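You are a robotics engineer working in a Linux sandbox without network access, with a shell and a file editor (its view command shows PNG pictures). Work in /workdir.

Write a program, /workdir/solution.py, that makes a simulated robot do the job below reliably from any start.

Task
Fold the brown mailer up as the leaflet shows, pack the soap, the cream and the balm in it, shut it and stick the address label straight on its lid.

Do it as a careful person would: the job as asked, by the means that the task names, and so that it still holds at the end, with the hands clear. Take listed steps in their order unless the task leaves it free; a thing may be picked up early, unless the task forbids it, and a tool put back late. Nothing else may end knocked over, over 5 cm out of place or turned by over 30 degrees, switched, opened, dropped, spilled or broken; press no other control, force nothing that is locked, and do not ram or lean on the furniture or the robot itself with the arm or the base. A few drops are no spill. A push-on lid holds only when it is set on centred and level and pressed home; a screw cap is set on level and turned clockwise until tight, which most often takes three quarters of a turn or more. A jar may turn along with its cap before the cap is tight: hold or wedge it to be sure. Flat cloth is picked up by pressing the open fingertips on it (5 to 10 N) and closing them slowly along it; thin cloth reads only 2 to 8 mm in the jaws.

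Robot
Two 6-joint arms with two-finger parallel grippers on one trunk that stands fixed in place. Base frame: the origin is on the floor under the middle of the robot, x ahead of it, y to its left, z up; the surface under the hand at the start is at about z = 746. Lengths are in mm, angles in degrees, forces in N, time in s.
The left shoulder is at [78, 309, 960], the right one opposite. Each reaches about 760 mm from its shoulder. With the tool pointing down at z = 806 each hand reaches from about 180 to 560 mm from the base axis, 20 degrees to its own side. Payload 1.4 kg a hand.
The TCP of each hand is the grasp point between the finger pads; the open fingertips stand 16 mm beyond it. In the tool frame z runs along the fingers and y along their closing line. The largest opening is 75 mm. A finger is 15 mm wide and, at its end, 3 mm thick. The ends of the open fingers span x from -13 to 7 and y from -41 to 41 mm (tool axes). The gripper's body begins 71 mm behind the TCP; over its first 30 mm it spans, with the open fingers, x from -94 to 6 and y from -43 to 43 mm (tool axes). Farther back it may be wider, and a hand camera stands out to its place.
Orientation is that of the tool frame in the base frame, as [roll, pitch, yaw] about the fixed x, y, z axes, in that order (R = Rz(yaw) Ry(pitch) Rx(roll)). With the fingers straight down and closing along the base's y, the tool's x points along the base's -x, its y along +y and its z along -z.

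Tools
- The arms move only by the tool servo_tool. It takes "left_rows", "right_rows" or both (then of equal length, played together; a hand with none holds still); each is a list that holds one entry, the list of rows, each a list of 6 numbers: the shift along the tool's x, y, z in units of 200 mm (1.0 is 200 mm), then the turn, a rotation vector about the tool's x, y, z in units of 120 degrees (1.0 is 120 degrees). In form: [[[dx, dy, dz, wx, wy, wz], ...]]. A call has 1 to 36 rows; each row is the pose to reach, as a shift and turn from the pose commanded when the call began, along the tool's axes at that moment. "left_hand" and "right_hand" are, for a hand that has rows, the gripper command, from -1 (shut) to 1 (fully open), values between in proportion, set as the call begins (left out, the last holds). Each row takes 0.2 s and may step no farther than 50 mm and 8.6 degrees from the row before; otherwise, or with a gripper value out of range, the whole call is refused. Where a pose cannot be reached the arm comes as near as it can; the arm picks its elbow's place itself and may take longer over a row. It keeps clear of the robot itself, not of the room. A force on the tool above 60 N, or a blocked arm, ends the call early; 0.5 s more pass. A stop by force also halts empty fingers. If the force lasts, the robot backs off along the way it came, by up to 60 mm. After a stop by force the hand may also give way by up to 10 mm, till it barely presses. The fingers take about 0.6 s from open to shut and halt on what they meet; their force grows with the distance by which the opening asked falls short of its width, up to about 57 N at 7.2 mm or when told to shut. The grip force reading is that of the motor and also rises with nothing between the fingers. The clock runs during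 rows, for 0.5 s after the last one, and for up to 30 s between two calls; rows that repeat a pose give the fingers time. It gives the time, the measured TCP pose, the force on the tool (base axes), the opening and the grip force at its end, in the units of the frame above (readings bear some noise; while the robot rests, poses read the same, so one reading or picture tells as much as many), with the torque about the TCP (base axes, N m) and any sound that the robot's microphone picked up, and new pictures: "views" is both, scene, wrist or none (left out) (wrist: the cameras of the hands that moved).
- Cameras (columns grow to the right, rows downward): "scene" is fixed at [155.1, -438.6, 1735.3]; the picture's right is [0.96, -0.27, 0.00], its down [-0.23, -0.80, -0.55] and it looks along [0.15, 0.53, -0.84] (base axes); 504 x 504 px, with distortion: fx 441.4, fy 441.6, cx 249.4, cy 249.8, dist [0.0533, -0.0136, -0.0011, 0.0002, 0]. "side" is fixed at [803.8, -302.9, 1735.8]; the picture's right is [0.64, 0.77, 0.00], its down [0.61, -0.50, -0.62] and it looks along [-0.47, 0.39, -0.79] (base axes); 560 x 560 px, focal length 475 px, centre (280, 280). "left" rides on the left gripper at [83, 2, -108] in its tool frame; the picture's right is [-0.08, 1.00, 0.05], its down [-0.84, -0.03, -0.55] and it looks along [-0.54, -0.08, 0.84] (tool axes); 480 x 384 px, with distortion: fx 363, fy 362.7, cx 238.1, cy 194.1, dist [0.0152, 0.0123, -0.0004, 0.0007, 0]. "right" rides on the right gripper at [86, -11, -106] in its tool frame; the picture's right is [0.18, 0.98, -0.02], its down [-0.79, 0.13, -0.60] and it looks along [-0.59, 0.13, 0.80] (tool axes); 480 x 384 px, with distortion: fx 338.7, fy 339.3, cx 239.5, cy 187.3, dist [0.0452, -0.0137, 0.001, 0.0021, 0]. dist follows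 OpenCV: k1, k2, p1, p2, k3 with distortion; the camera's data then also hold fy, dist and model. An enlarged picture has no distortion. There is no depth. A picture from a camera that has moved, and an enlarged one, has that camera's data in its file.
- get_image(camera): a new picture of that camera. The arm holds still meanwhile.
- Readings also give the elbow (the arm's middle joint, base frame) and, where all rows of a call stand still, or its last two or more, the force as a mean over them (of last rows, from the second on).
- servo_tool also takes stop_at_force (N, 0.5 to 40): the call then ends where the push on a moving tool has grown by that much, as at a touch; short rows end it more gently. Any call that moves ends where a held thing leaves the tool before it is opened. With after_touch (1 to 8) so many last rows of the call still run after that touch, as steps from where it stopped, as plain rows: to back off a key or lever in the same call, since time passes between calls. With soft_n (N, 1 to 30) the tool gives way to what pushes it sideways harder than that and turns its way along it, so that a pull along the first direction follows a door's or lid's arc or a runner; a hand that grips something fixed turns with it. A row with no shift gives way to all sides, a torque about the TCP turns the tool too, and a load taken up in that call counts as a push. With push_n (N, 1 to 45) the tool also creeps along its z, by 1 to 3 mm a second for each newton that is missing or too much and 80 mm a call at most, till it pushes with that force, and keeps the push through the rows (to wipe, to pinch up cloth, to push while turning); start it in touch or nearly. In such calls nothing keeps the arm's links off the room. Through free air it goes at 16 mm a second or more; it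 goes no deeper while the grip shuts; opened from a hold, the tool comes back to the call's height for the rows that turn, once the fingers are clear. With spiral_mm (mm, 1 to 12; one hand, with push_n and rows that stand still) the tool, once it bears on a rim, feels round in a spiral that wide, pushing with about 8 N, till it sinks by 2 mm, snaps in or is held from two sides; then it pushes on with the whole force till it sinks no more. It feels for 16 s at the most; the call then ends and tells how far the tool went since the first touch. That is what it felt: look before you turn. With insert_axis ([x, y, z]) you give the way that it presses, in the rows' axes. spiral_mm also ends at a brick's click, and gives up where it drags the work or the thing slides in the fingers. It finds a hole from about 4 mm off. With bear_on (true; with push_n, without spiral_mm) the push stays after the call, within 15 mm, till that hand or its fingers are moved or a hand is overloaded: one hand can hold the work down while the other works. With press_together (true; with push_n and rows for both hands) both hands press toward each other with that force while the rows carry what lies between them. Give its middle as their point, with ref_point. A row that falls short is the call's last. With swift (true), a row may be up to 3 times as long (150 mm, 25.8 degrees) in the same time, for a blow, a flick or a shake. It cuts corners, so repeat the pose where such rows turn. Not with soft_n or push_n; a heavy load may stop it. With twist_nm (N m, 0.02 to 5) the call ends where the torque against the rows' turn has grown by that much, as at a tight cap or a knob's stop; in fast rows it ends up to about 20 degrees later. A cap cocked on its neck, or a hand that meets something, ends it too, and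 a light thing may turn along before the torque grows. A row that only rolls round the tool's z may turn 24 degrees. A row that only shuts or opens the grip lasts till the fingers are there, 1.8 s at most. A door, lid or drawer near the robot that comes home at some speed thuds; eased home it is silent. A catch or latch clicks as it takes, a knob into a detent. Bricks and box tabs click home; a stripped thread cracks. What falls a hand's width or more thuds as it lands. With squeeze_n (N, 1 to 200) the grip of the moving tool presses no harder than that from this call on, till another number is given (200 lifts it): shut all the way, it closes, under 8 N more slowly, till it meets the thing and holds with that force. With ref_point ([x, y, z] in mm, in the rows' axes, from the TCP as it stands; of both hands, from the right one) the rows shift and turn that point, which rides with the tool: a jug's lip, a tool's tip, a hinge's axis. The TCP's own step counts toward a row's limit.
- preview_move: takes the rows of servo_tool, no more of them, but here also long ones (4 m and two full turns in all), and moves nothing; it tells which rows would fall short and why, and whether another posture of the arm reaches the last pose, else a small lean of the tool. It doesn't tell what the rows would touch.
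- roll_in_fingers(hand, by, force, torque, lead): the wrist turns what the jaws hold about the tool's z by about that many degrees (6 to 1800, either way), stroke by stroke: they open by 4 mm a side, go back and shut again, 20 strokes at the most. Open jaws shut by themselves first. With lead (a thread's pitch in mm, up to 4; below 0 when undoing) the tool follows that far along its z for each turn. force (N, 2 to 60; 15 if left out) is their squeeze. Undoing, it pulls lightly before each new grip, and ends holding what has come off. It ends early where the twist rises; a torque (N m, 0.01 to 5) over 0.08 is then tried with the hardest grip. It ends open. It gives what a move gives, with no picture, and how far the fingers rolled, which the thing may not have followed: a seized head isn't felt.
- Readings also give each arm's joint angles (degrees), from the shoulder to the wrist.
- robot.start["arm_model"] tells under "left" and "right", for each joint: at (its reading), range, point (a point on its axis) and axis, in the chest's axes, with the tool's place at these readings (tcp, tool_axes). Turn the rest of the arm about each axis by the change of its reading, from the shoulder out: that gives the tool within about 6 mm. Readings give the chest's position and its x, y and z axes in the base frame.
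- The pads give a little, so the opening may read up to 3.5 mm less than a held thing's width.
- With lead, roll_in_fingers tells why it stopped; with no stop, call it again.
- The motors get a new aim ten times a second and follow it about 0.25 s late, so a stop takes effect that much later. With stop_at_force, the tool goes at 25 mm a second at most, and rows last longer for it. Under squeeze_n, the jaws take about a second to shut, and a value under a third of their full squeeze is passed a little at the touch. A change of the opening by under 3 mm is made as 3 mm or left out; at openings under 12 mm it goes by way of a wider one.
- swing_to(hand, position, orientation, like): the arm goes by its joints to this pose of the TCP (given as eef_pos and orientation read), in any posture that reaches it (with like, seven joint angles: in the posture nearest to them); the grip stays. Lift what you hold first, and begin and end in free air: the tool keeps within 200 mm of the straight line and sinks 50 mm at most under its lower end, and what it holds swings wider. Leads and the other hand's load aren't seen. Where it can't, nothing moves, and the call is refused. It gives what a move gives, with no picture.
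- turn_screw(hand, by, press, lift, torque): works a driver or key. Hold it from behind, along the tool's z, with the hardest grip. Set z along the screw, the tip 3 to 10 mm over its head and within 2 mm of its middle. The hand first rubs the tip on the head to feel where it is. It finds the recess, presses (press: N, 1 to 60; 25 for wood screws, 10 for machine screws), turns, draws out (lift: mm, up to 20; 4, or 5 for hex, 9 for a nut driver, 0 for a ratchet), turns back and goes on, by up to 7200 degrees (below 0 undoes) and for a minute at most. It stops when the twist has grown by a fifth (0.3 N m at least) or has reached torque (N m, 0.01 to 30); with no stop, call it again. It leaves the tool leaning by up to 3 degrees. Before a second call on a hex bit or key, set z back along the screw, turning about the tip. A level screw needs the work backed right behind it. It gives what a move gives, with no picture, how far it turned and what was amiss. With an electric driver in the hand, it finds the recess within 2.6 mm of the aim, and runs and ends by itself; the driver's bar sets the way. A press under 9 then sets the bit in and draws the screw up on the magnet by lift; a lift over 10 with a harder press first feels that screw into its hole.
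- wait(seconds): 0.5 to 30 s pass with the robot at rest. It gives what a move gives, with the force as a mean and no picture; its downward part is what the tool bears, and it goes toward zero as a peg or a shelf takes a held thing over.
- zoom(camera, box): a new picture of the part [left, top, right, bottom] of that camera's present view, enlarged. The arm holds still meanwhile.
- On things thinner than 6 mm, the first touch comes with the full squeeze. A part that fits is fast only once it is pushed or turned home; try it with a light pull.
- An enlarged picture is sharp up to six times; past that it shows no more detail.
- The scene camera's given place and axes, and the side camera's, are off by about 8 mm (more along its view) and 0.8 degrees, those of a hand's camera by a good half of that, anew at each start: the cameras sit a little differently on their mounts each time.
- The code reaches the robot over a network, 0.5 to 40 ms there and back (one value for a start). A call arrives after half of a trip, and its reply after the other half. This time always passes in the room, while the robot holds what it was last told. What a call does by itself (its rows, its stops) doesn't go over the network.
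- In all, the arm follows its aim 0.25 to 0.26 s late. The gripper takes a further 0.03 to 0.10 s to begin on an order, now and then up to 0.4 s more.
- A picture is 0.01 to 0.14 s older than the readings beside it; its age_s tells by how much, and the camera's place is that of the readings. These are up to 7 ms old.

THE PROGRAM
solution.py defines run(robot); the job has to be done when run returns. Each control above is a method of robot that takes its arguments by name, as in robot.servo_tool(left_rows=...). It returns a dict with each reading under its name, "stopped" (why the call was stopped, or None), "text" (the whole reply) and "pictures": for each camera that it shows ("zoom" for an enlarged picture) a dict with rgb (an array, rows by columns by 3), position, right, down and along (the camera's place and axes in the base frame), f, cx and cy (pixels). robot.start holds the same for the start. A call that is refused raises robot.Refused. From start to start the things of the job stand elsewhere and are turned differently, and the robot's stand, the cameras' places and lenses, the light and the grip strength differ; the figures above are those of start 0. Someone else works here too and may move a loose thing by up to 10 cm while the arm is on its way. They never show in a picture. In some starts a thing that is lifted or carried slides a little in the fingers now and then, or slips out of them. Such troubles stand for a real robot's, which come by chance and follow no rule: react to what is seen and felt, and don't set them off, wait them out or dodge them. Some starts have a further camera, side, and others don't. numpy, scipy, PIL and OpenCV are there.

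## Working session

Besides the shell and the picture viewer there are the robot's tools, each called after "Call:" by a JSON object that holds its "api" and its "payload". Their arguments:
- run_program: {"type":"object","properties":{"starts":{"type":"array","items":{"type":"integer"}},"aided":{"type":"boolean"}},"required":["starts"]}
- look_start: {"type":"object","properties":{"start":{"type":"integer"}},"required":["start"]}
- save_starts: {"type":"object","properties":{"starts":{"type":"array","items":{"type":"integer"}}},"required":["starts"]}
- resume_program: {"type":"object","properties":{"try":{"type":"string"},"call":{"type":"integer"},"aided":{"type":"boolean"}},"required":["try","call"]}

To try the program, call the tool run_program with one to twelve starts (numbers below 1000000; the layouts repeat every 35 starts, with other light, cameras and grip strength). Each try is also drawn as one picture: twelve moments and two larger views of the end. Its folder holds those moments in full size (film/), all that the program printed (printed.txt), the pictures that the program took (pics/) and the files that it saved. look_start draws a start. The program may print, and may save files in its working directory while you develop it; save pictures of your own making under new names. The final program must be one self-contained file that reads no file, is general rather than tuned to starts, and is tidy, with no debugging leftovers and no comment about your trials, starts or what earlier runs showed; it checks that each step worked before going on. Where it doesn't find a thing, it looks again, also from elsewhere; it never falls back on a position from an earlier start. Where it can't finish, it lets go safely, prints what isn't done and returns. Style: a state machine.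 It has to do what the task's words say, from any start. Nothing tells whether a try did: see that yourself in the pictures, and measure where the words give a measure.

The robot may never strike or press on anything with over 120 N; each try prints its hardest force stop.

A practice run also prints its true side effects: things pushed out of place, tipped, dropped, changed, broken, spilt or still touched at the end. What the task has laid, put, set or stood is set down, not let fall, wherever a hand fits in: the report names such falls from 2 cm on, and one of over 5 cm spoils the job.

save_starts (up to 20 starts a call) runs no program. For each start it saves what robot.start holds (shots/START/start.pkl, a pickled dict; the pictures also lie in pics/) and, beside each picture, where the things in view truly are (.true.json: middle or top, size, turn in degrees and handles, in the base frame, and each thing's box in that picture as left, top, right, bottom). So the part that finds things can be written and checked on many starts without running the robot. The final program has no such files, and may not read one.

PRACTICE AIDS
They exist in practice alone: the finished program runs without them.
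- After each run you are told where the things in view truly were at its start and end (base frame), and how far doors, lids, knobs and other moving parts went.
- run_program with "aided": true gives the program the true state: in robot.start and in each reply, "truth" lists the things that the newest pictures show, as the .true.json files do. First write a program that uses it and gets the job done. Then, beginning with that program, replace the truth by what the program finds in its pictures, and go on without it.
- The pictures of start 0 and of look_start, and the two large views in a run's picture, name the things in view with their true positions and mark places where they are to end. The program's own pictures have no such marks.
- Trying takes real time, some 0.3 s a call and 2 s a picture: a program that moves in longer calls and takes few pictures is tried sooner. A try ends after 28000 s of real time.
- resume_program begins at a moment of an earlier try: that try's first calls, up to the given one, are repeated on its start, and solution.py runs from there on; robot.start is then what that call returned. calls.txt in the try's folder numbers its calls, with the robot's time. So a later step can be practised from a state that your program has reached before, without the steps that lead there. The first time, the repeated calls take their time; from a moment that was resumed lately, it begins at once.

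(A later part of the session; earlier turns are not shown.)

View /workdir/view/a.png

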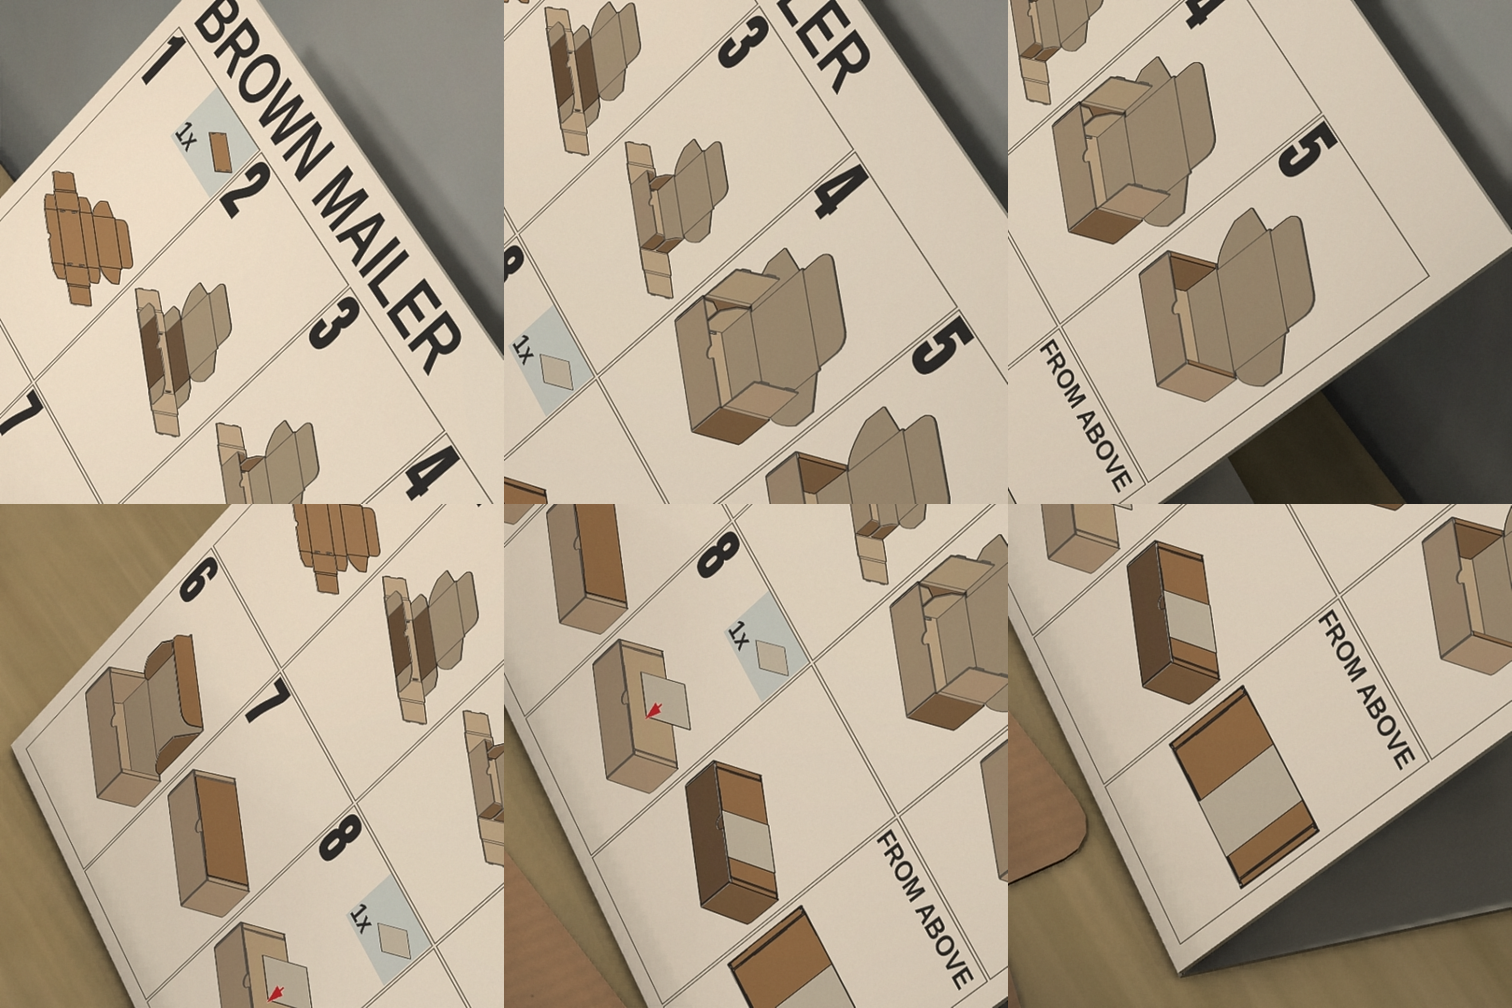

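View /workdir/view/b.png

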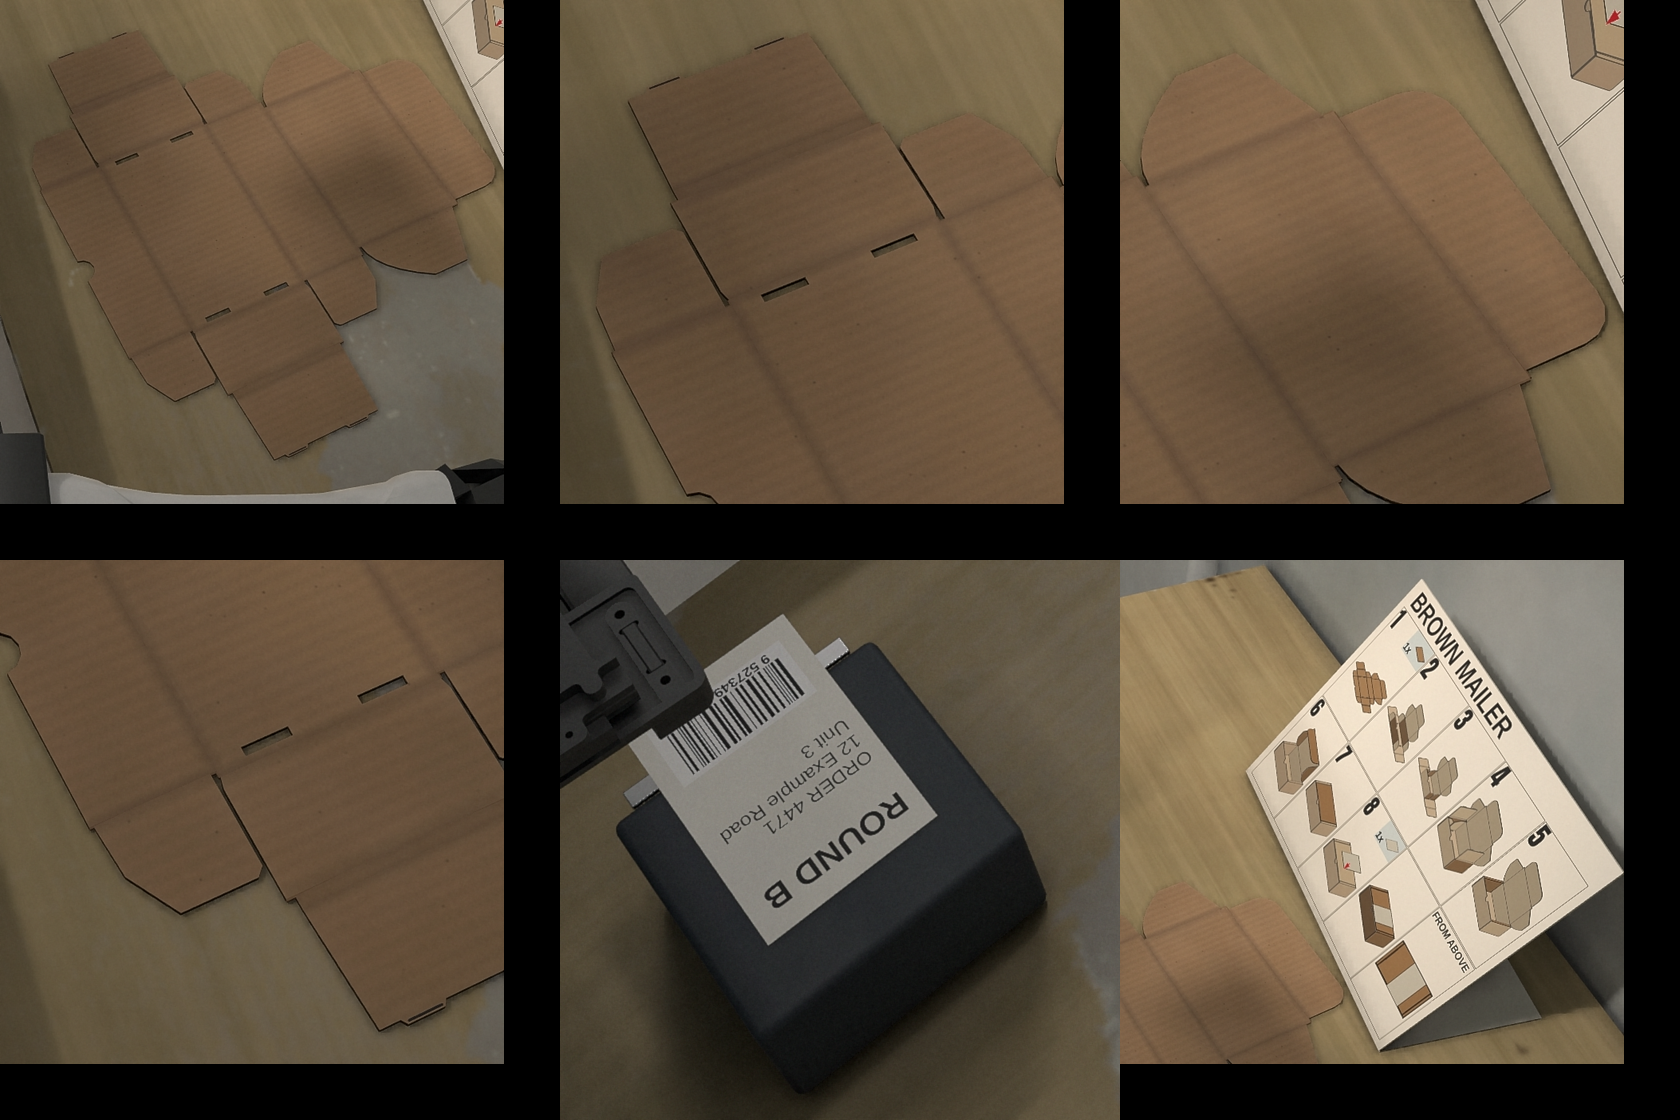

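```bash
cd /workdir; pip list 2>/dev/null; which gcc g++ cc; python3 -c "
import json,glob,numpy as np,collections
D=collections.defaultdict(list)
names=collections.Counter()
for i in range(35):
    T={}
    for c in ['scene','side','left','right']:
        for t in json.load(open(f'shots/{i}/pics/000_{c}.true.json'))['things']: T[t['name']]=t
    m=T['brown mailer']; c=np.array(m['centre']); y=np.radians(m['yaw']+90)
    R=np.array([[np.cos(y),-np.sin(y),0],[np.sin(y),np.cos(y),0],[0,0,1]])
    for n,t in T.items():
        names[n]+=1
        if 'pivot' in t and 'mailer' in n:
            D[n].append(np.r_[(np.array(t['centre'])-c)@R,(np.array(t['pivot'])-c)@R,np.array(t['axis'])@R,t['now'],t['shut_open']])
        if 'inside' in n: D[n].append(np.r_[(np.array(t['top'])-c)@R,t['size']])
    dr=[(n,t['handles'],t['axis'],t['now']) for n,t in T.items() if 'drawer' in n]
    print(i,m['yaw']+90,dr[:1])
np.set_printoptions(precision=1,suppress=True,linewidth=200)
print(names)
for n,v in D.items(): print(n,len(v),np.mean(v,0),np.std(v,0))
"
```

```text
0 10.0 [('left drawer of the table', [[137.0, 368.0, 661.0]], [-1.0, -0.07, 0.0], 40.7)]
1 -20.0 []
2 -7.0 []
3 16.0 []
4 25.0 []
5 -28.0 [('right drawer of the table', [[274.0, -352.0, 662.0]], [-1.0, -0.09, 0.0], 0.0)]
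6 8.0 []
7 8.0 []
8 -57.0 []
9 -13.0 []
10 -22.0 [('right drawer of the table', [[310.0, -295.0, 665.0]], [-1.0, -0.07, 0.0], 0.0)]
11 -29.0 [('right drawer of the table', [[177.0, -262.0, 665.0]], [-1.0, -0.01, 0.0], 45.2)]
12 21.0 [('right drawer of the table', [[324.0, -374.0, 661.0]], [-1.0, -0.02, 0.0], 0.0)]
13 -61.0 [('left drawer of the table', [[255.0, 288.0, 670.0]], [-1.0, 0.05, 0.0], 60.5)]
14 13.0 []
15 18.0 []
16 12.0 []
17 -39.0 [('right drawer of the table', [[235.0, -344.0, 672.0]], [-0.99, 0.11, 0.0], 50.5)]
18 -29.0 []
19 -53.0 []
20 -37.0 []
21 17.0 []
22 5.0 []
23 5.0 []
24 44.0 []
25 12.0 [('left drawer of the table', [[223.0, 399.0, 675.0]], [-1.0, -0.05, 0.0], 0.0)]
26 9.0 [('right drawer of the table', [[188.0, -241.0, 657.0]], [-1.0, -0.01, 0.0], 50.2)]
27 4.0 []
28 -17.0 [('right drawer of the table', [[270.0, -205.0, 661.0]], [-1.0, -0.05, 0.0], 32.1)]
29 -9.0 []
30 -21.0 []
31 -1.0 [('left drawer of the table', [[241.0, 303.0, 659.0]], [-1.0, 0.07, 0.0], 0.0)]
32 -53.0 [('left drawer of the table', [[300.0, 273.0, 666.0]], [-1.0, 0.03, 0.0], 49.7)]
33 15.0 [('right drawer of the table', [[299.0, -233.0, 656.0]], [-1.0, 0.0, 0.0], 0.0)]
34 -3.0 []
Counter({'brown mailer': 35, 'soap': 35, 'brown mailer inside': 35, 'cream': 35, 'balm': 35, 'address label': 35, 'brown mailer right front ear': 28, 'brown mailer right inner wall': 27, 'brown mailer right outer wall': 27, 'brown mailer right wall top': 27, 'order board': 21, 'brown mailer left front ear': 21, 'label feeder': 20, 'teal t-shirt': 20, 'brown mailer front wall': 20, 'brown mailer left outer wall': 19, 'brown mailer right back ear': 19, 'brown mailer left inner wall': 17, 'brown mailer left wall top': 16, 'brown mailer back wall': 14, 'brown mailer right lid wing': 12, 'brown mailer left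 back ear': 11, 'washcloth': 10, 'right drawer of the table': 9, 'left drawer of the table': 6, 'brown mailer lid': 3, 'brown mailer left lid wing': 2})
brown mailer inside 35 [  3.9   0.    1.3 152.   86. ] [0.4 0.4 0.5 0.  0. ]
brown mailer left inner wall 17 [ -0.1 199.1   0.   -0.1 168.    0.    1.   -0.    0.    0.   90.    0. ] [1.1 0.5 0.  0.9 0.6 0.  0.  0.  0.  0.  0.  0. ]
brown mailer left wall top 16 [ -0.1 164.8   0.    0.  161.4   0.    1.   -0.    0.    0.   90.    0. ] [0.8 0.5 0.  0.9 0.4 0.  0.  0.  0.  0.  0.  0. ]
brown mailer left outer wall 19 [ -0.1 130.    0.    0.1  98.3   0.    1.   -0.    0.    0.   90.    0. ] [0.8 0.4 0.  0.5 0.4 0.  0.  0.  0.  0.  0.  0. ]
brown mailer left front ear 21 [-86.6 120.    0.  -88.6  95.    0.    1.   -0.    0.    0.   90.    0. ] [0.6 0.6 0.  0.5 0.5 0.  0.  0.  0.  0.  0.  0. ]
brown mailer left back ear 11 [ 86.6 120.3   0.   88.6  95.1   0.    1.    0.    0.    0.   90.    0. ] [0.5 0.6 0.  0.6 0.6 0.  0.  0.  0.  0.  0.  0. ]
brown mailer front wall 20 [-87.7   0.    0.  -56.5  -0.    0.    0.    1.    0.    0.   90.    0. ] [0.4 0.5 0.  0.4 0.4 0.  0.  0.  0.  0.  0.  0. ]
brown mailer right inner wall 27 [   0.1 -199.1    0.     0.  -168.2    0.    -1.     0.     0.     0.    90.     0. ] [1.1 0.4 0.  0.9 0.4 0.  0.  0.  0.  0.  0.  0. ]
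brown mailer right front ear 28 [ -86.7 -119.9    0.   -88.9  -94.9    0.    -1.     0.     0.     0.    90.     0. ] [0.8 0.5 0.  0.7 0.5 0.  0.  0.  0.  0.  0.  0. ]
brown mailer back wall 14 [88.1 -0.2  0.  56.4 -0.1  0.  -0.  -1.   0.   0.  90.   0. ] [0.4 0.8 0.  0.1 0.6 0.  0.  0.  0.  0.  0.  0. ]
brown mailer right outer wall 27 [  -0.2 -130.     0.    -0.1  -98.3    0.    -1.     0.     0.     0.    90.     0. ] [0.8 0.4 0.  0.7 0.4 0.  0.  0.  0.  0.  0.  0. ]
brown mailer right wall top 27 [  -0.1 -164.8    0.    -0.2 -161.4    0.    -1.     0.     0.     0.    90.     0. ] [0.8 0.4 0.  0.8 0.4 0.  0.  0.  0.  0.  0.  0. ]
brown mailer right back ear 19 [  86.5 -120.     0.    88.7  -94.9    0.    -1.     0.     0.     0.    90.     0. ] [0.7 0.5 0.  0.6 0.7 0.  0.  0.  0.  0.  0.  0. ]
brown mailer right lid wing 12 [ 174.9 -110.2    0.   173.   -87.     0.    -1.     0.     0.     0.    90.     0. ] [0.5 0.9 0.  0.5 0.9 0.  0.  0.  0.  0.  0.  0. ]
brown mailer left lid wing 2 [175.3 109.3   0.  173.2  86.3   0.    1.   -0.    0.    0.   90.    0. ] [0.6 0.7 0.  0.4 0.6 0.  0.  0.  0.  0.  0.  0. ]
brown mailer lid 3 [174.2   1.    0.  119.4   0.9   0.    0.   -1.    0.    0.   90.    0. ] [0.2 0.6 0.  0.1 0.4 0.  0.  0.  0.  0.  0.  0. ]which: no gcc in (/usr/local/sbin:/usr/local/bin:/usr/sbin:/usr/bin:/sbin:/bin)
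which: no g++ in (/usr/local/sbin:/usr/local/bin:/usr/sbin:/usr/bin:/sbin:/bin)
which: no cc in (/usr/local/sbin:/usr/local/bin:/usr/sbin:/usr/bin:/sbin:/bin)
```

```bash
cd /workdir; python3 -c "
import importlib
for m in ['numpy','scipy','cv2','PIL','matplotlib']:
    try: print(m,importlib.import_module(m).__version__)
    except Exception as e: print(m,'none')
"; cat > tools/rect0.py <<'E'
import sys,glob; sys.path.insert(0,'tools')
from sheet import *
from scipy.optimize import least_squares
from scipy.spatial.transform import Rotation as Rot
def load(f):
    d=json.load(open(f[:-4]+'.json')); d={k:(np.array(v) if isinstance(v,list) else v) for k,v in d.items()}
    d['rgb']=np.array(Image.open(f).convert('RGB')); return d
def proj(p,X):
    d=X-p['position']; z=d@p['along']; x=d@p['right']/z; y=d@p['down']/z
    if 'dist' in p:
        k1,k2,p1,p2,k3=p['dist']; r2=x*x+y*y; s=1+k1*r2+k2*r2*r2
        x,y=x*s+2*p1*x*y+p2*(r2+2*x*x),y*s+p1*(r2+2*y*y)+2*p2*x*y
    return np.stack([p['f']*x+p['cx'],p.get('fy',p['f'])*y+p['cy']],-1)
if __name__=='__main__':
    fs=sorted(glob.glob('runs/003_start0/pics/*zoom*.png'))
    P=[load(f) for f in fs]
    y=np.radians(10.3); R=np.array([[np.cos(y),-np.sin(y),0],[np.sin(y),np.cos(y),0],[0,0,1]]); c=np.array([387,97,748.])
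    s=3
    U,V=np.meshgrid(np.arange(-150,320,1/s),np.arange(260,-260,-1/s))
    X=np.stack([U,V,0*U],-1)@R.T+c
    out=None
    for p in P[7:11]:
        uv=proj(p,X).astype(np.float32)
        im=cv2.remap(p['rgb'],uv[...,0],uv[...,1],cv2.INTER_CUBIC)
        m=(uv>1).all(-1)&(uv<502).all(-1)
        if out is None: out=im
        else: out[m]=im[m]
    out=np.clip(out*1.6,0,255).astype(np.uint8)
    for u in range(-150,320,50): cv2.line(out,((u+150)*s,0),((u+150)*s,20),(255,255,255)); cv2.putText(out,str(u),((u+150)*s,35),0,.5,(255,255,255))
    for v in range(-250,260,50): cv2.line(out,(0,(260-v)*s),(20,(260-v)*s),(255,255,255)); cv2.putText(out,str(v),(22,(260-v)*s),0,.5,(255,255,255))
    Image.fromarray(out).save('view/a.png')
E
python3 tools/rect0.py
```

```text
numpy 2.3.5
scipy 1.16.1
cv2 4.12.0
PIL 12.3.0
matplotlib none
```

View /workdir/view/a.png

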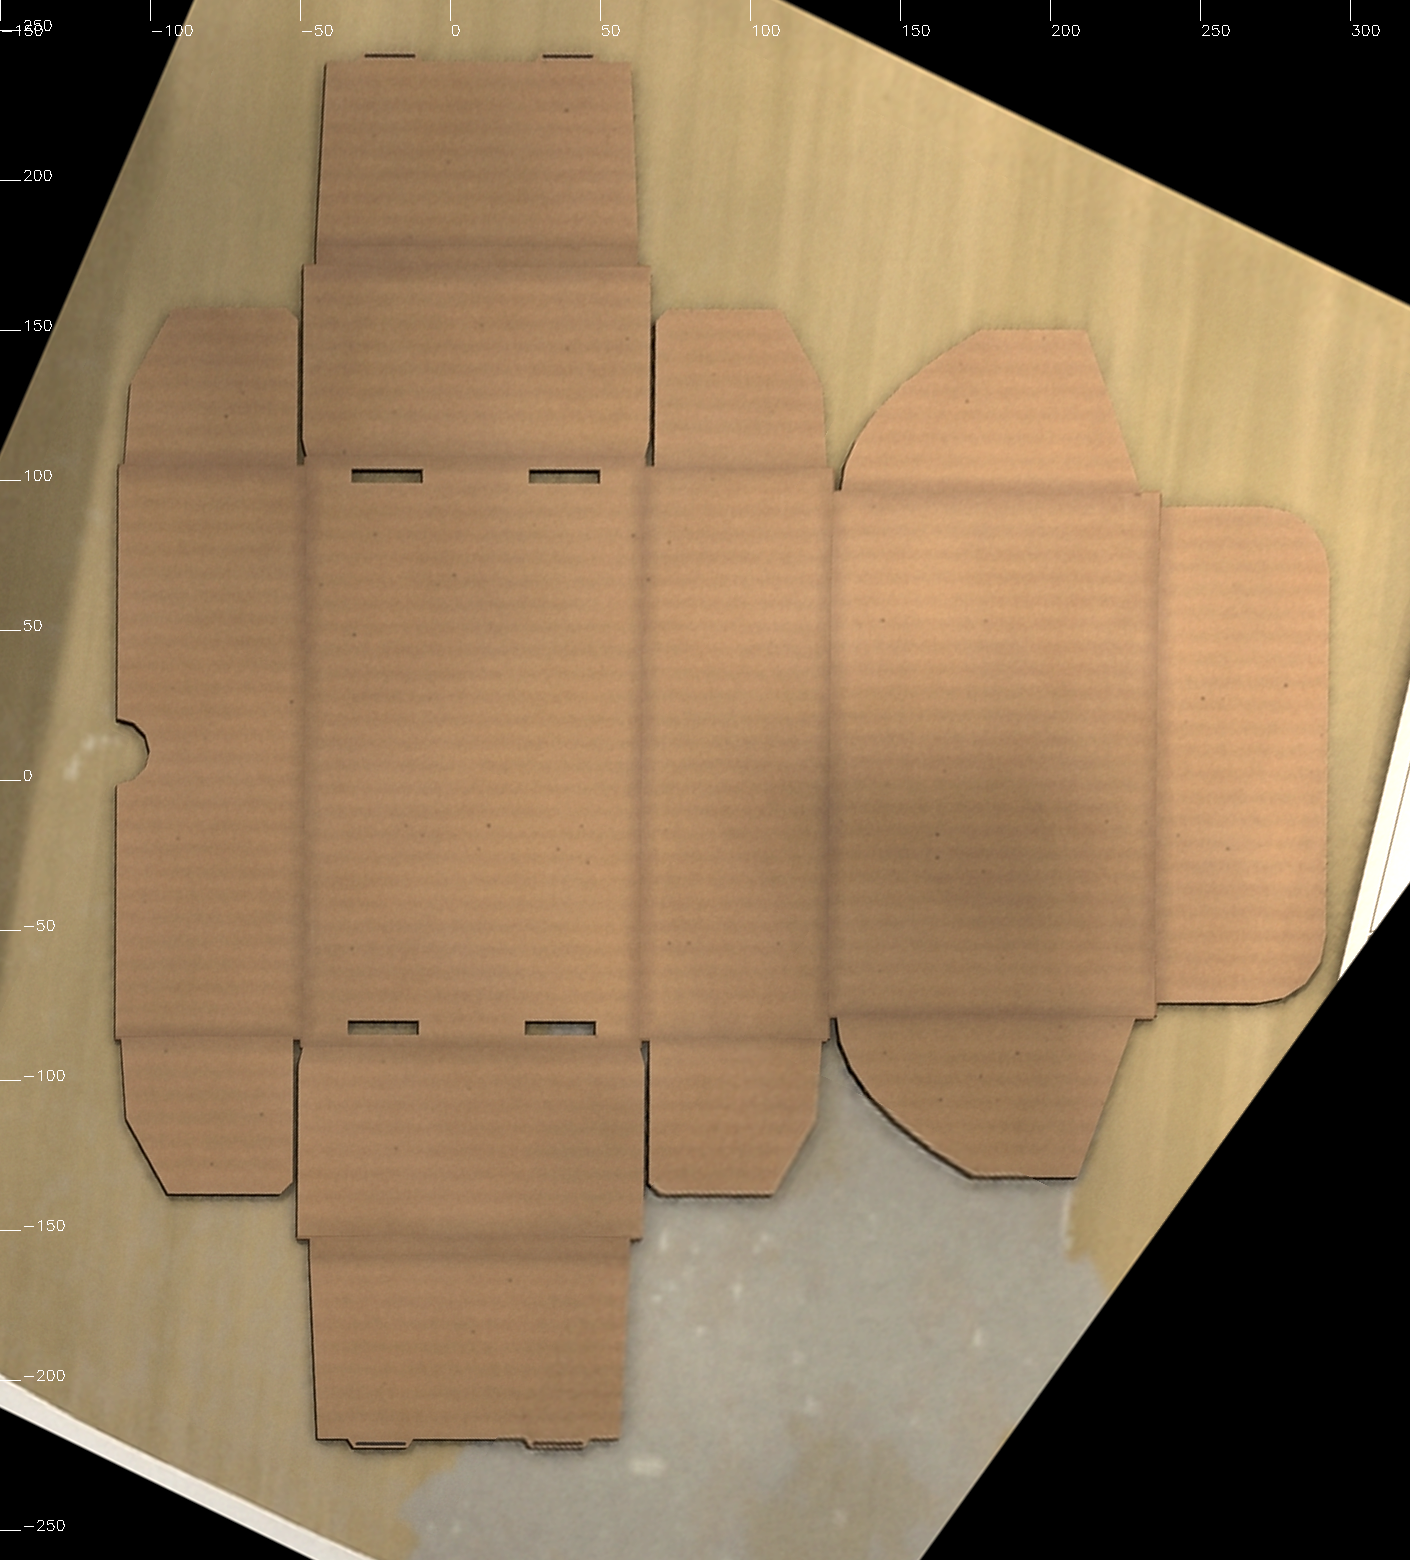

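```bash
cd /workdir; cat > solution.py <<'E'
import numpy as np, pickle, time, os
from scipy.spatial.transform import Rotation as Rot
def pose(r,h):
    return np.array(r[h+'_eef_pos'],float),Rot.from_euler('xyz',r[h+'_orientation'],degrees=True).as_matrix()
DOWN=np.diag([-1.,1,-1])
def ori(yaw=0,pitch=0,roll=0):
    return Rot.from_euler('ZYX',[yaw,pitch,roll],degrees=True).as_matrix()@DOWN
def proj(p,X):
    d=X-p['position']; z=d@p['along']
    return np.array([p['f']*(d@p['right'])/z+p['cx'],p['f']*(d@p['down'])/z+p['cy']])
def run(robot):
    log=[]
    cmd={h:pose(robot.start,h) for h in ('left','right')}
    def go(views='none',tag='',grip=None,step=25,**tg):
        n=1
        for h,(p,R) in tg.items():
            p0,R0=cmd[h]
            n=max(n,int(np.ceil(np.linalg.norm(np.array(p)-p0)/step)),int(np.ceil(np.degrees(Rot.from_matrix(R0.T@R).magnitude())/7)))
        kw={}
        for h,(p,R) in tg.items():
            p0,R0=cmd[h]
            d=R0.T@(np.array(p)-p0)/200; w=Rot.from_matrix(R0.T@R).as_rotvec(degrees=True)/120
            kw[h+'_rows']=[[list(np.r_[d,w]*(i+1)/n) for i in range(n)]]
            if grip is not None: kw[h+'_hand']=grip
            cmd[h]=(np.array(p,float),R)
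        t=time.time()
        if views!='none': kw['views']=views
        r=robot.servo_tool(**kw)
        log.append((tag,dict(cmd),r,time.time()-t))
        return r
    def zoom(cam,X,half=45):
        u,v=proj(robot.start['pictures'][cam],np.array(X,float))
        t=time.time()
        r=robot.zoom(camera=cam,box=[int(u-half),int(v-half),int(u+half),int(v+half)])
        log.append(('zoom',dict(cmd),r,time.time()-t))
    r=robot.preview_move(left_rows=[[[0,0,0,0,0,0],[-3,0,0,0,0,0]]])
    log.append(('preview',dict(cmd),r,0))
    r=robot.wait(seconds=1); log.append(('wait',dict(cmd),r,0))
    go(left=cmd['left'],right=cmd['right'],tag='null')
    go(left=([350,200,930],ori(0)),right=([350,-50,930],ori(0)),views='both')
    zoom('scene',[380,200,1010],70); zoom('side',[380,200,1010],70)
    go(left=([380,200,900],ori(-60)),right=([380,-30,900],ori(60)),views='both',grip=-1)
    zoom('scene',[380,200,980],70); zoom('side',[380,200,980],70); zoom('side',[380,-30,980],70)
    go(left=([380,160,850],ori(0,0,-50)),right=([380,30,850],ori(0,0,50)),views='both',grip=1)
    zoom('scene',[380,200,900],70); zoom('side',[380,200,900],70); zoom('side',[380,-10,900],70)
    go(left=([380,200,850],ori(0)),right=([380,-50,850],ori(0)),views='wrist')
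    for ax in range(3):
        for s in [1]*6+[-1]*12+[1]*6:
            d=np.zeros(3); d[ax]=2*s
            go(left=(cmd['left'][0]+d,ori(0)),right=(cmd['right'][0]+d,ori(0)),tag='small')
    for i in range(14):
        z=[790,780,775,770,766,763,760,757,754,750,745,740,760,800][i]
        go(left=([380,150,z],ori(0)),tag='press',grip=-1)
    pickle.dump(log,open('log.pkl','wb'))
E
```

```text
(no output)
```

Call:
{"api": "run_program", "payload": {"starts": [0], "aided": true}}

```text
start 0: the program ran to its end; ended at 78 s after 101 calls; force stops 0; side effects: none; picture: runs/004_start0/film.png
truly, at the start (base frame, mm): brown mailer middle [387.0, 97.0, 747.0], turned -80.0 degrees; soap middle [457.0, 540.0, 761.0], turned -94.0 degrees; brown mailer inside top [391.0, 98.0, 748.0], turned -80.0 degrees; cream middle [343.0, 519.0, 761.0], turned -121.0 degrees; balm middle [268.0, 531.0, 761.0], turned -90.0 degrees; address label middle [344.0, -276.0, 821.0], turned -88.0 degrees; label feeder middle [370.0, -275.0, 783.0], turned -88.0 degrees; teal t-shirt middle [353.0, -516.0, 782.0], its own corners (two of the hem, then the upper outer ends) [[357.0, -595.0, 747.0], [341.0, -522.0, 747.0], [442.0, -460.0, 747.0], [274.0, -575.0, 747.0]], the middle of its top edge [360.0, -431.0, 750.0], 19% lying open; order board middle [351.0, 542.0, 749.0], turned -92.0 degrees; brown mailer left inner wall middle [351.0, 293.0, 747.0], turned to 0.0 degrees (shut 90.0, open 0.0); brown mailer left wall top middle [357.0, 260.0, 747.0], turned to 0.0 degrees (shut 90.0, open 0.0); brown mailer left outer wall middle [364.0, 225.0, 747.0], turned to -0.0 degrees (shut 90.0, open 0.0); left drawer of the table middle [328.0, 381.0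, 651.0], slid to 40.7 (shut 0.0, open 310.0); brown mailer left front ear middle [280.0, 200.0, 747.0], turned to -0.0 degrees (shut 90.0, open 0.0); washcloth middle [559.0, -463.0, 767.0], its own corners [[551.0, -512.0, 748.0], [616.0, -420.0, 748.0], [523.0, -445.0, 785.0], [470.0, -539.0, 748.0]], 28% lying open; brown mailer left back ear middle [451.0, 231.0, 747.0], turned to 0.0 degrees (shut 90.0, open 0.0)
truly, at the end (base frame, mm): brown mailer middle [387.0, 97.0, 747.0], turned -80.0 degrees; soap middle [457.0, 540.0, 761.0], turned -94.0 degrees; brown mailer inside top [391.0, 98.0, 749.0], turned -80.0 degrees; cream middle [343.0, 519.0, 761.0], turned -121.0 degrees; balm middle [268.0, 531.0, 761.0], turned -90.0 degrees; address label middle [344.0, -276.0, 821.0], turned -88.0 degrees; brown mailer left outer wall middle [364.0, 225.0, 747.0], turned to 0.0 degrees (shut 90.0, open 0.0); brown mailer right outer wall middle [410.0, -30.0, 747.0], turned to -0.0 degrees (shut 90.0, open 0.0); brown mailer right wall top middle [416.0, -65.0, 747.0], turned to 0.0 degrees (shut 90.0, open 0.0); brown mailer right front ear middle [323.0, -36.0, 747.0], turned to 0.0 degrees (shut 90.0, open 0.0); brown mailer back wall middle [474.0, 113.0, 747.0], turned to -0.0 degrees (shut 90.0, open 0.0); brown mailer left back ear middle [451.0, 231.0, 747.0], turned to 0.0 degrees (shut 90.0, open 0.0); brown mailer right inner wall middle [422.0, -98.0, 747.0], turned to 0.0 degrees (shut 90.0, open 0.0); brown mailer front wall middle [300.0, 82.0, 747.0], turned to 0.0 degrees (shut 90.0, open 0.0); brown mailer left wall top middle [357.0, 260.0, 747.0], turned to -0.0 degrees (shut 90.0, open 0.0); brown mailer left front ear middle [280.0, 200.0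, 747.0], turned to 0.0 degrees (shut 90.0, open 0.0)
truly, parts that move: brown mailer left inner wall turns from 90 (shut) to 0 (open) degrees: 0 at the start, 0 to 0 on the way, 0 at the end; brown mailer left wall top turns from 90 (shut) to 0 (open) degrees: 0 at the start, 0 to 0 on the way, -0 at the end; brown mailer left outer wall turns from 90 (shut) to 0 (open) degrees: -0 at the start, -0 to -0 on the way, 0 at the end; left drawer of the table slides from 0 (shut) to 310 (open) mm: 40.7 at the start, 40.7 to 40.7 on the way, 40.7 at the end; brown mailer left front ear turns from 90 (shut) to 0 (open) degrees: -0 at the start, -0 to -0 on the way, 0 at the end; brown mailer left back ear turns from 90 (shut) to 0 (open) degrees: 0 at the start, 0 to 0 on the way, 0 at the end; brown mailer right front ear turns from 90 (shut) to 0 (open) degrees: -0 at the start, -0 to -0 on the way, 0 at the end; brown mailer right outer wall turns from 90 (shut) to 0 (open) degrees: -0 at the start, -0 to -0 on the way, -0 at the end
```

```bash
cd /workdir; python3 -c "
import sys,glob; sys.path.insert(0,'tools')
from sheet import *
from scipy.spatial.transform import Rotation as Rot
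np.set_printoptions(precision=1,suppress=True,linewidth=200)
L=pickle.load(open('runs/004_start0/log.pkl','rb'))
print(L[0][2]['text']); print(L[0][2].keys()); print(L[3][2]['text']); print(L[3][2].keys())
ims=[];zs=[]
for i,(tag,cmd,r,dt) in enumerate(L):
    for c,p in r.get('pictures',{}).items():
        if c=='zoom': zs.append(p['rgb'])
        elif c in('left','right'): ims.append(p['rgb'])
    if 'left_eef_pos' in r and (tag!='small' or i%2):
        h='left'
        R=Rot.from_euler('xyz',r[h+'_orientation'],degrees=True).as_matrix()
        print(tag,'%.1f'%dt,r['clock'],cmd[h][0],np.array(r[h+'_eef_pos'])-cmd[h][0],Rot.from_matrix(R@cmd[h][1].T).as_rotvec(degrees=True),r[h+'_contact_force'],r['stopped'])
sheet(zs,4,'view/a.png',.85); sheet(ims,4,'view/b.png')
"
```

```text
left hand would fall short: row 2 (row 2: joint 4 at its end (1 is at the shoulder); short by 441.0 mm and 0.0 degrees; no clear posture reaches the last pose from here)
dict_keys(['stopped', 'text', 'left hand would fall short', 'truth', 'pictures'])
clock: 5.5
left_eef_pos: [348.9, 199.5, 930.0]
left_orientation: [-179.7, -0.4, 180.0]
left_contact_force: [-2.2, 1.0, -1.0]
left_torque: [-0.03, 0.0, -0.06]
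left_grip_width: 75.1
left_grip_force: 0.1
left_joint angles: [16.6, 17.6, 0.0, 95.7, 67.0, 89.6, 16.6]
left_elbow: [155.9, 271.1, 1212.1]
right_eef_pos: [349.8, -51.0, 931.9]
right_orientation: [179.9, 0.1, -179.8]
right_contact_force: [-3.0, -2.9, -1.3]
right_torque: [0.02, -0.05, 0.07]
right_grip_width: 75.1
right_grip_force: 0.1
right_joint angles: [36.7, 33.0, 0.0, 72.9, 73.9, 90.0, 36.5]
right_elbow: [191.0, -202.0, 1181.0]
left joints allow a turn about the tool's z of: [140.0, -100.0]
right joints allow a turn about the tool's z of: [80.0, -160.0]
chest position: [0.1, 0.1, 959.8]
chest axes: [[1.0, 0.0, 0.0], [0.0, 1.0, 0.0], [0.0, 0.0, 1.0]]
dict_keys(['stopped', 'text', 'clock', 'left_eef_pos', 'left_orientation', 'left_contact_force', 'left_torque', 'left_grip_width', 'left_grip_force', 'left_joint angles', 'left_elbow', 'right_eef_pos', 'right_orientation', 'right_contact_force', 'right_torque', 'right_grip_width', 'right_grip_force', 'right_joint angles', 'right_elbow', "left joints allow a turn about the tool's z of", "right joints allow a turn about the tool's z of", 'chest position', 'chest axes', 'truth', 'pictures'])
wait 0.0 1.6 [286.4 446.6 961.3] [-0.1  0.   0. ] [0. 0. 0.] [0.5, -0.7, 0.1] None
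null 0.5 2.3 [286.4 446.6 961.3] [-0.1  0.   0. ] [0. 0. 0.] [-0.2, -0.1, 0.1] None
 2.7 5.5 [350. 200. 930.] [-1.1 -0.5  0. ] [-0.3  0.4  0. ] [-2.2, 1.0, -1.0] None
 2.5 7.9 [380. 200. 900.] [0.1 0.6 1.9] [-0.   0.   0.1] [-0.7, 0.7, 0.9] None
 2.5 10.8 [380. 160. 850.] [ 0.7 -0.1  1.8] [ 0.4 -0.7 -0.4] [0.6, 0.0, 0.1] None
 1.9 13.1 [380. 200. 850.] [-1.3  0.9  0.2] [-0.  -0.1 -0.1] [-4.7, 1.8, 0.0] None
small 0.6 13.9 [382. 200. 850.] [-1.1  0.   0.8] [-0.2 -0.3 -0.2] [-3.6, 0.9, 0.9] None
small 0.5 15.3 [386. 200. 850.] [-0.2  0.3  0.3] [-0.2 -0.4 -0. ] [-4.7, 1.9, -0.4] None
small 0.7 16.8 [390. 200. 850.] [-1.8 -1.6  1.2] [-0.1 -0.2 -0.1] [-5.7, 2.0, -0.8] None
small 0.5 18.3 [390. 200. 850.] [ 1.2 -1.4  1.2] [-0.2 -0.4 -0.1] [-0.1, -1.1, 1.0] None
small 0.6 19.9 [386. 200. 850.] [-0.7 -1.1 -1.3] [ 0.   0.3 -0.2] [1.4, 0.2, 1.1] None
small 0.5 21.4 [382. 200. 850.] [-0.6  0.1 -0.5] [ 0.   0.3 -0.2] [2.3, -0.1, 0.0] None
small 0.5 22.9 [378. 200. 850.] [-0.1  0.4 -1.5] [ 0.   0.3 -0.2] [1.4, 0.0, -0.3] None
small 0.5 24.3 [374. 200. 850.] [-0.5  0.2 -1.3] [ 0.   0.3 -0.2] [2.9, -0.3, 0.7] None
small 0.5 25.8 [370. 200. 850.] [-0.2  0.5 -1.3] [ 0.   0.3 -0.2] [1.2, 1.3, -0.2] None
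small 0.7 27.3 [370. 200. 850.] [-2.5  0.6 -0.9] [ 0.   0.4 -0.2] [-0.9, 0.3, -0.3] None
small 0.5 28.8 [374. 200. 850.] [-1.  -0.4  0.8] [-0.2 -0.2 -0.1] [-2.0, -0.6, 0.0] None
small 0.5 30.3 [378. 200. 850.] [-0.7 -0.9 -0.1] [-0.2 -0.2 -0. ] [-4.2, 1.4, -0.4] None
small 0.5 31.7 [380. 202. 850.] [-0.5 -1.7  0.6] [-0.2 -0.3 -0.1] [-1.7, 0.7, 0.2] None
small 0.5 33.2 [380. 206. 850.] [ 0.5 -1.8  0.6] [-0.1 -0.2 -0. ] [-0.6, -1.3, -0.7] None
small 0.5 34.7 [380. 210. 850.] [ 0.7 -2.4  0.4] [-0.1 -0.2 -0. ] [-0.2, -2.0, 0.8] None
small 0.5 36.2 [380. 210. 850.] [-0.8 -1.  -1.1] [-0.1  0.1 -0.1] [0.9, -0.8, 0.7] None
small 0.8 37.7 [380. 206. 850.] [-0.5  0.2 -0.5] [-0.1  0.  -0.2] [-1.9, 1.2, 0.5] None
small 0.6 39.1 [380. 202. 850.] [-0.5  0.2  0. ] [-0.1 -0.1 -0.2] [-2.4, 0.6, -1.6] None
small 0.5 40.6 [380. 198. 850.] [-0.9  1.2 -0.4] [-0.1 -0.1 -0.2] [-1.4, 0.3, 0.0] None
small 0.5 42.1 [380. 194. 850.] [ 0.3  0.8 -0.1] [-0.2 -0.3 -0.3] [-0.9, 0.5, 0.8] None
small 0.5 43.6 [380. 190. 850.] [0.6 0.9 1.8] [-0.2 -0.3 -0.2] [-1.7, 0.9, 0.3] None
small 0.5 45.1 [380. 190. 850.] [ 0.2 -0.6  1.6] [-0.2 -0.3 -0.1] [-0.2, -0.2, -0.2] None
small 0.5 46.5 [380. 194. 850.] [ 1.2 -2.   1.4] [-0.2 -0.4 -0. ] [0.2, -1.4, 2.0] None
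small 0.7 48.0 [380. 198. 850.] [ 1.1 -1.9  1.2] [-0.2 -0.3 -0.1] [1.0, -0.2, 0.3] None
small 0.5 49.5 [380. 200. 852.] [-0.2 -2.6 -1.8] [-0.1  0.1 -0.1] [-1.9, 0.9, -1.6] None
small 0.5 51.0 [380. 200. 856.] [-2.  -1.3 -3.9] [ 0.   0.5 -0.1] [-0.8, 0.1, -0.7] None
small 0.5 52.5 [380. 200. 860.] [-1.9 -1.  -3.8] [ 0.   0.5 -0. ] [-2.1, -0.2, -1.6] None
small 0.5 54.0 [380. 200. 860.] [-1.8 -2.1 -2.5] [ 0.   0.3 -0.2] [-3.2, 0.7, 0.4] None
small 0.5 55.4 [380. 200. 856.] [-0.4 -1.7  0.4] [-0.1 -0.1 -0.1] [-0.3, -0.3, 1.2] None
small 0.5 56.9 [380. 200. 852.] [-0.2 -1.8  2.6] [-0.2 -0.3 -0.1] [0.6, -0.3, -0.1] None
small 0.7 58.4 [380. 200. 848.] [ 0.1 -1.6  2.5] [-0.2 -0.4 -0.1] [1.8, -1.2, -0.4] None
small 0.5 59.9 [380. 200. 844.] [ 0.  -1.7  2.3] [-0.2 -0.4 -0.1] [0.3, -0.8, 0.2] None
small 0.5 61.4 [380. 200. 840.] [ 0.7 -1.4  2.3] [-0.2 -0.5 -0.1] [4.6, -2.0, -0.2] None
small 0.5 62.8 [380. 200. 840.] [-0.5 -2.3  0.9] [-0.2 -0.2 -0.2] [-4.3, 2.0, -0.3] None
small 0.5 64.3 [380. 200. 844.] [-0.5 -1.6 -1.5] [-0.1 -0.1 -0.1] [-0.3, -0.1, -0.8] None
small 0.5 65.8 [380. 200. 848.] [-1.5 -1.3 -3.1] [ 0.   0.4 -0.1] [-0.5, -0.2, -0.4] None
press 0.9 67.9 [380. 150. 790.] [-0.5  0.4  0.6] [0.  0.2 0. ] [-4.7, 2.1, 1.5] None
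press 0.7 68.6 [380. 150. 780.] [ 2.1 -1.1  1.8] [-0.  -0.2 -0.1] [-0.3, 0.2, 0.0] None
press 0.5 69.3 [380. 150. 775.] [ 1.5 -0.5  2.4] [-0.  -0.1 -0. ] [0.4, -0.5, 0.5] None
press 0.5 70.1 [380. 150. 770.] [ 1.2 -0.5  2.9] [-0.  -0.1 -0. ] [-0.6, 0.2, 0.9] None
press 0.5 70.8 [380. 150. 766.] [ 1.2 -0.2  3.6] [-0.  -0.1 -0. ] [0.0, 0.3, 1.0] None
press 0.5 71.6 [380. 150. 763.] [0.6 0.3 2.8] [ 0.1  0.1 -0. ] [-0.1, -0.1, 0.2] None
press 0.9 72.3 [380. 150. 760.] [0.6 0.1 4.2] [0.  0.  0.1] [-0.8, 0.7, 1.2] None
press 1.3 73.0 [380. 150. 757.] [0.7 0.  6.8] [0. 0. 0.] [-2.1, 1.2, 3.2] None
press 1.6 73.8 [380. 150. 754.] [0.8 0.1 9.5] [0.  0.  0.1] [-2.1, 1.2, 4.7] None
press 1.4 74.5 [380. 150. 750.] [ 1.2  0.8 13.4] [-0.  -0.   0.2] [-0.4, 0.4, 6.9] None
press 1.4 75.3 [380. 150. 745.] [ 0.4 -0.9 18.3] [ 0.  -0.  -0.1] [0.2, 1.4, 9.6] None
press 1.4 76.0 [380. 150. 740.] [ 0.7  0.  22.6] [ 0. -0. -0.] [-2.5, 1.1, 13.2] None
press 1.3 76.8 [380. 150. 760.] [ 0.7 -0.1  4.5] [ 0.1  0.1 -0. ] [0.4, -0.1, 3.0] None
press 1.2 77.7 [380. 150. 800.] [-1.4  0.3 -2.3] [ 0.2  0.5 -0.1] [-1.2, 1.1, -1.7] None
```

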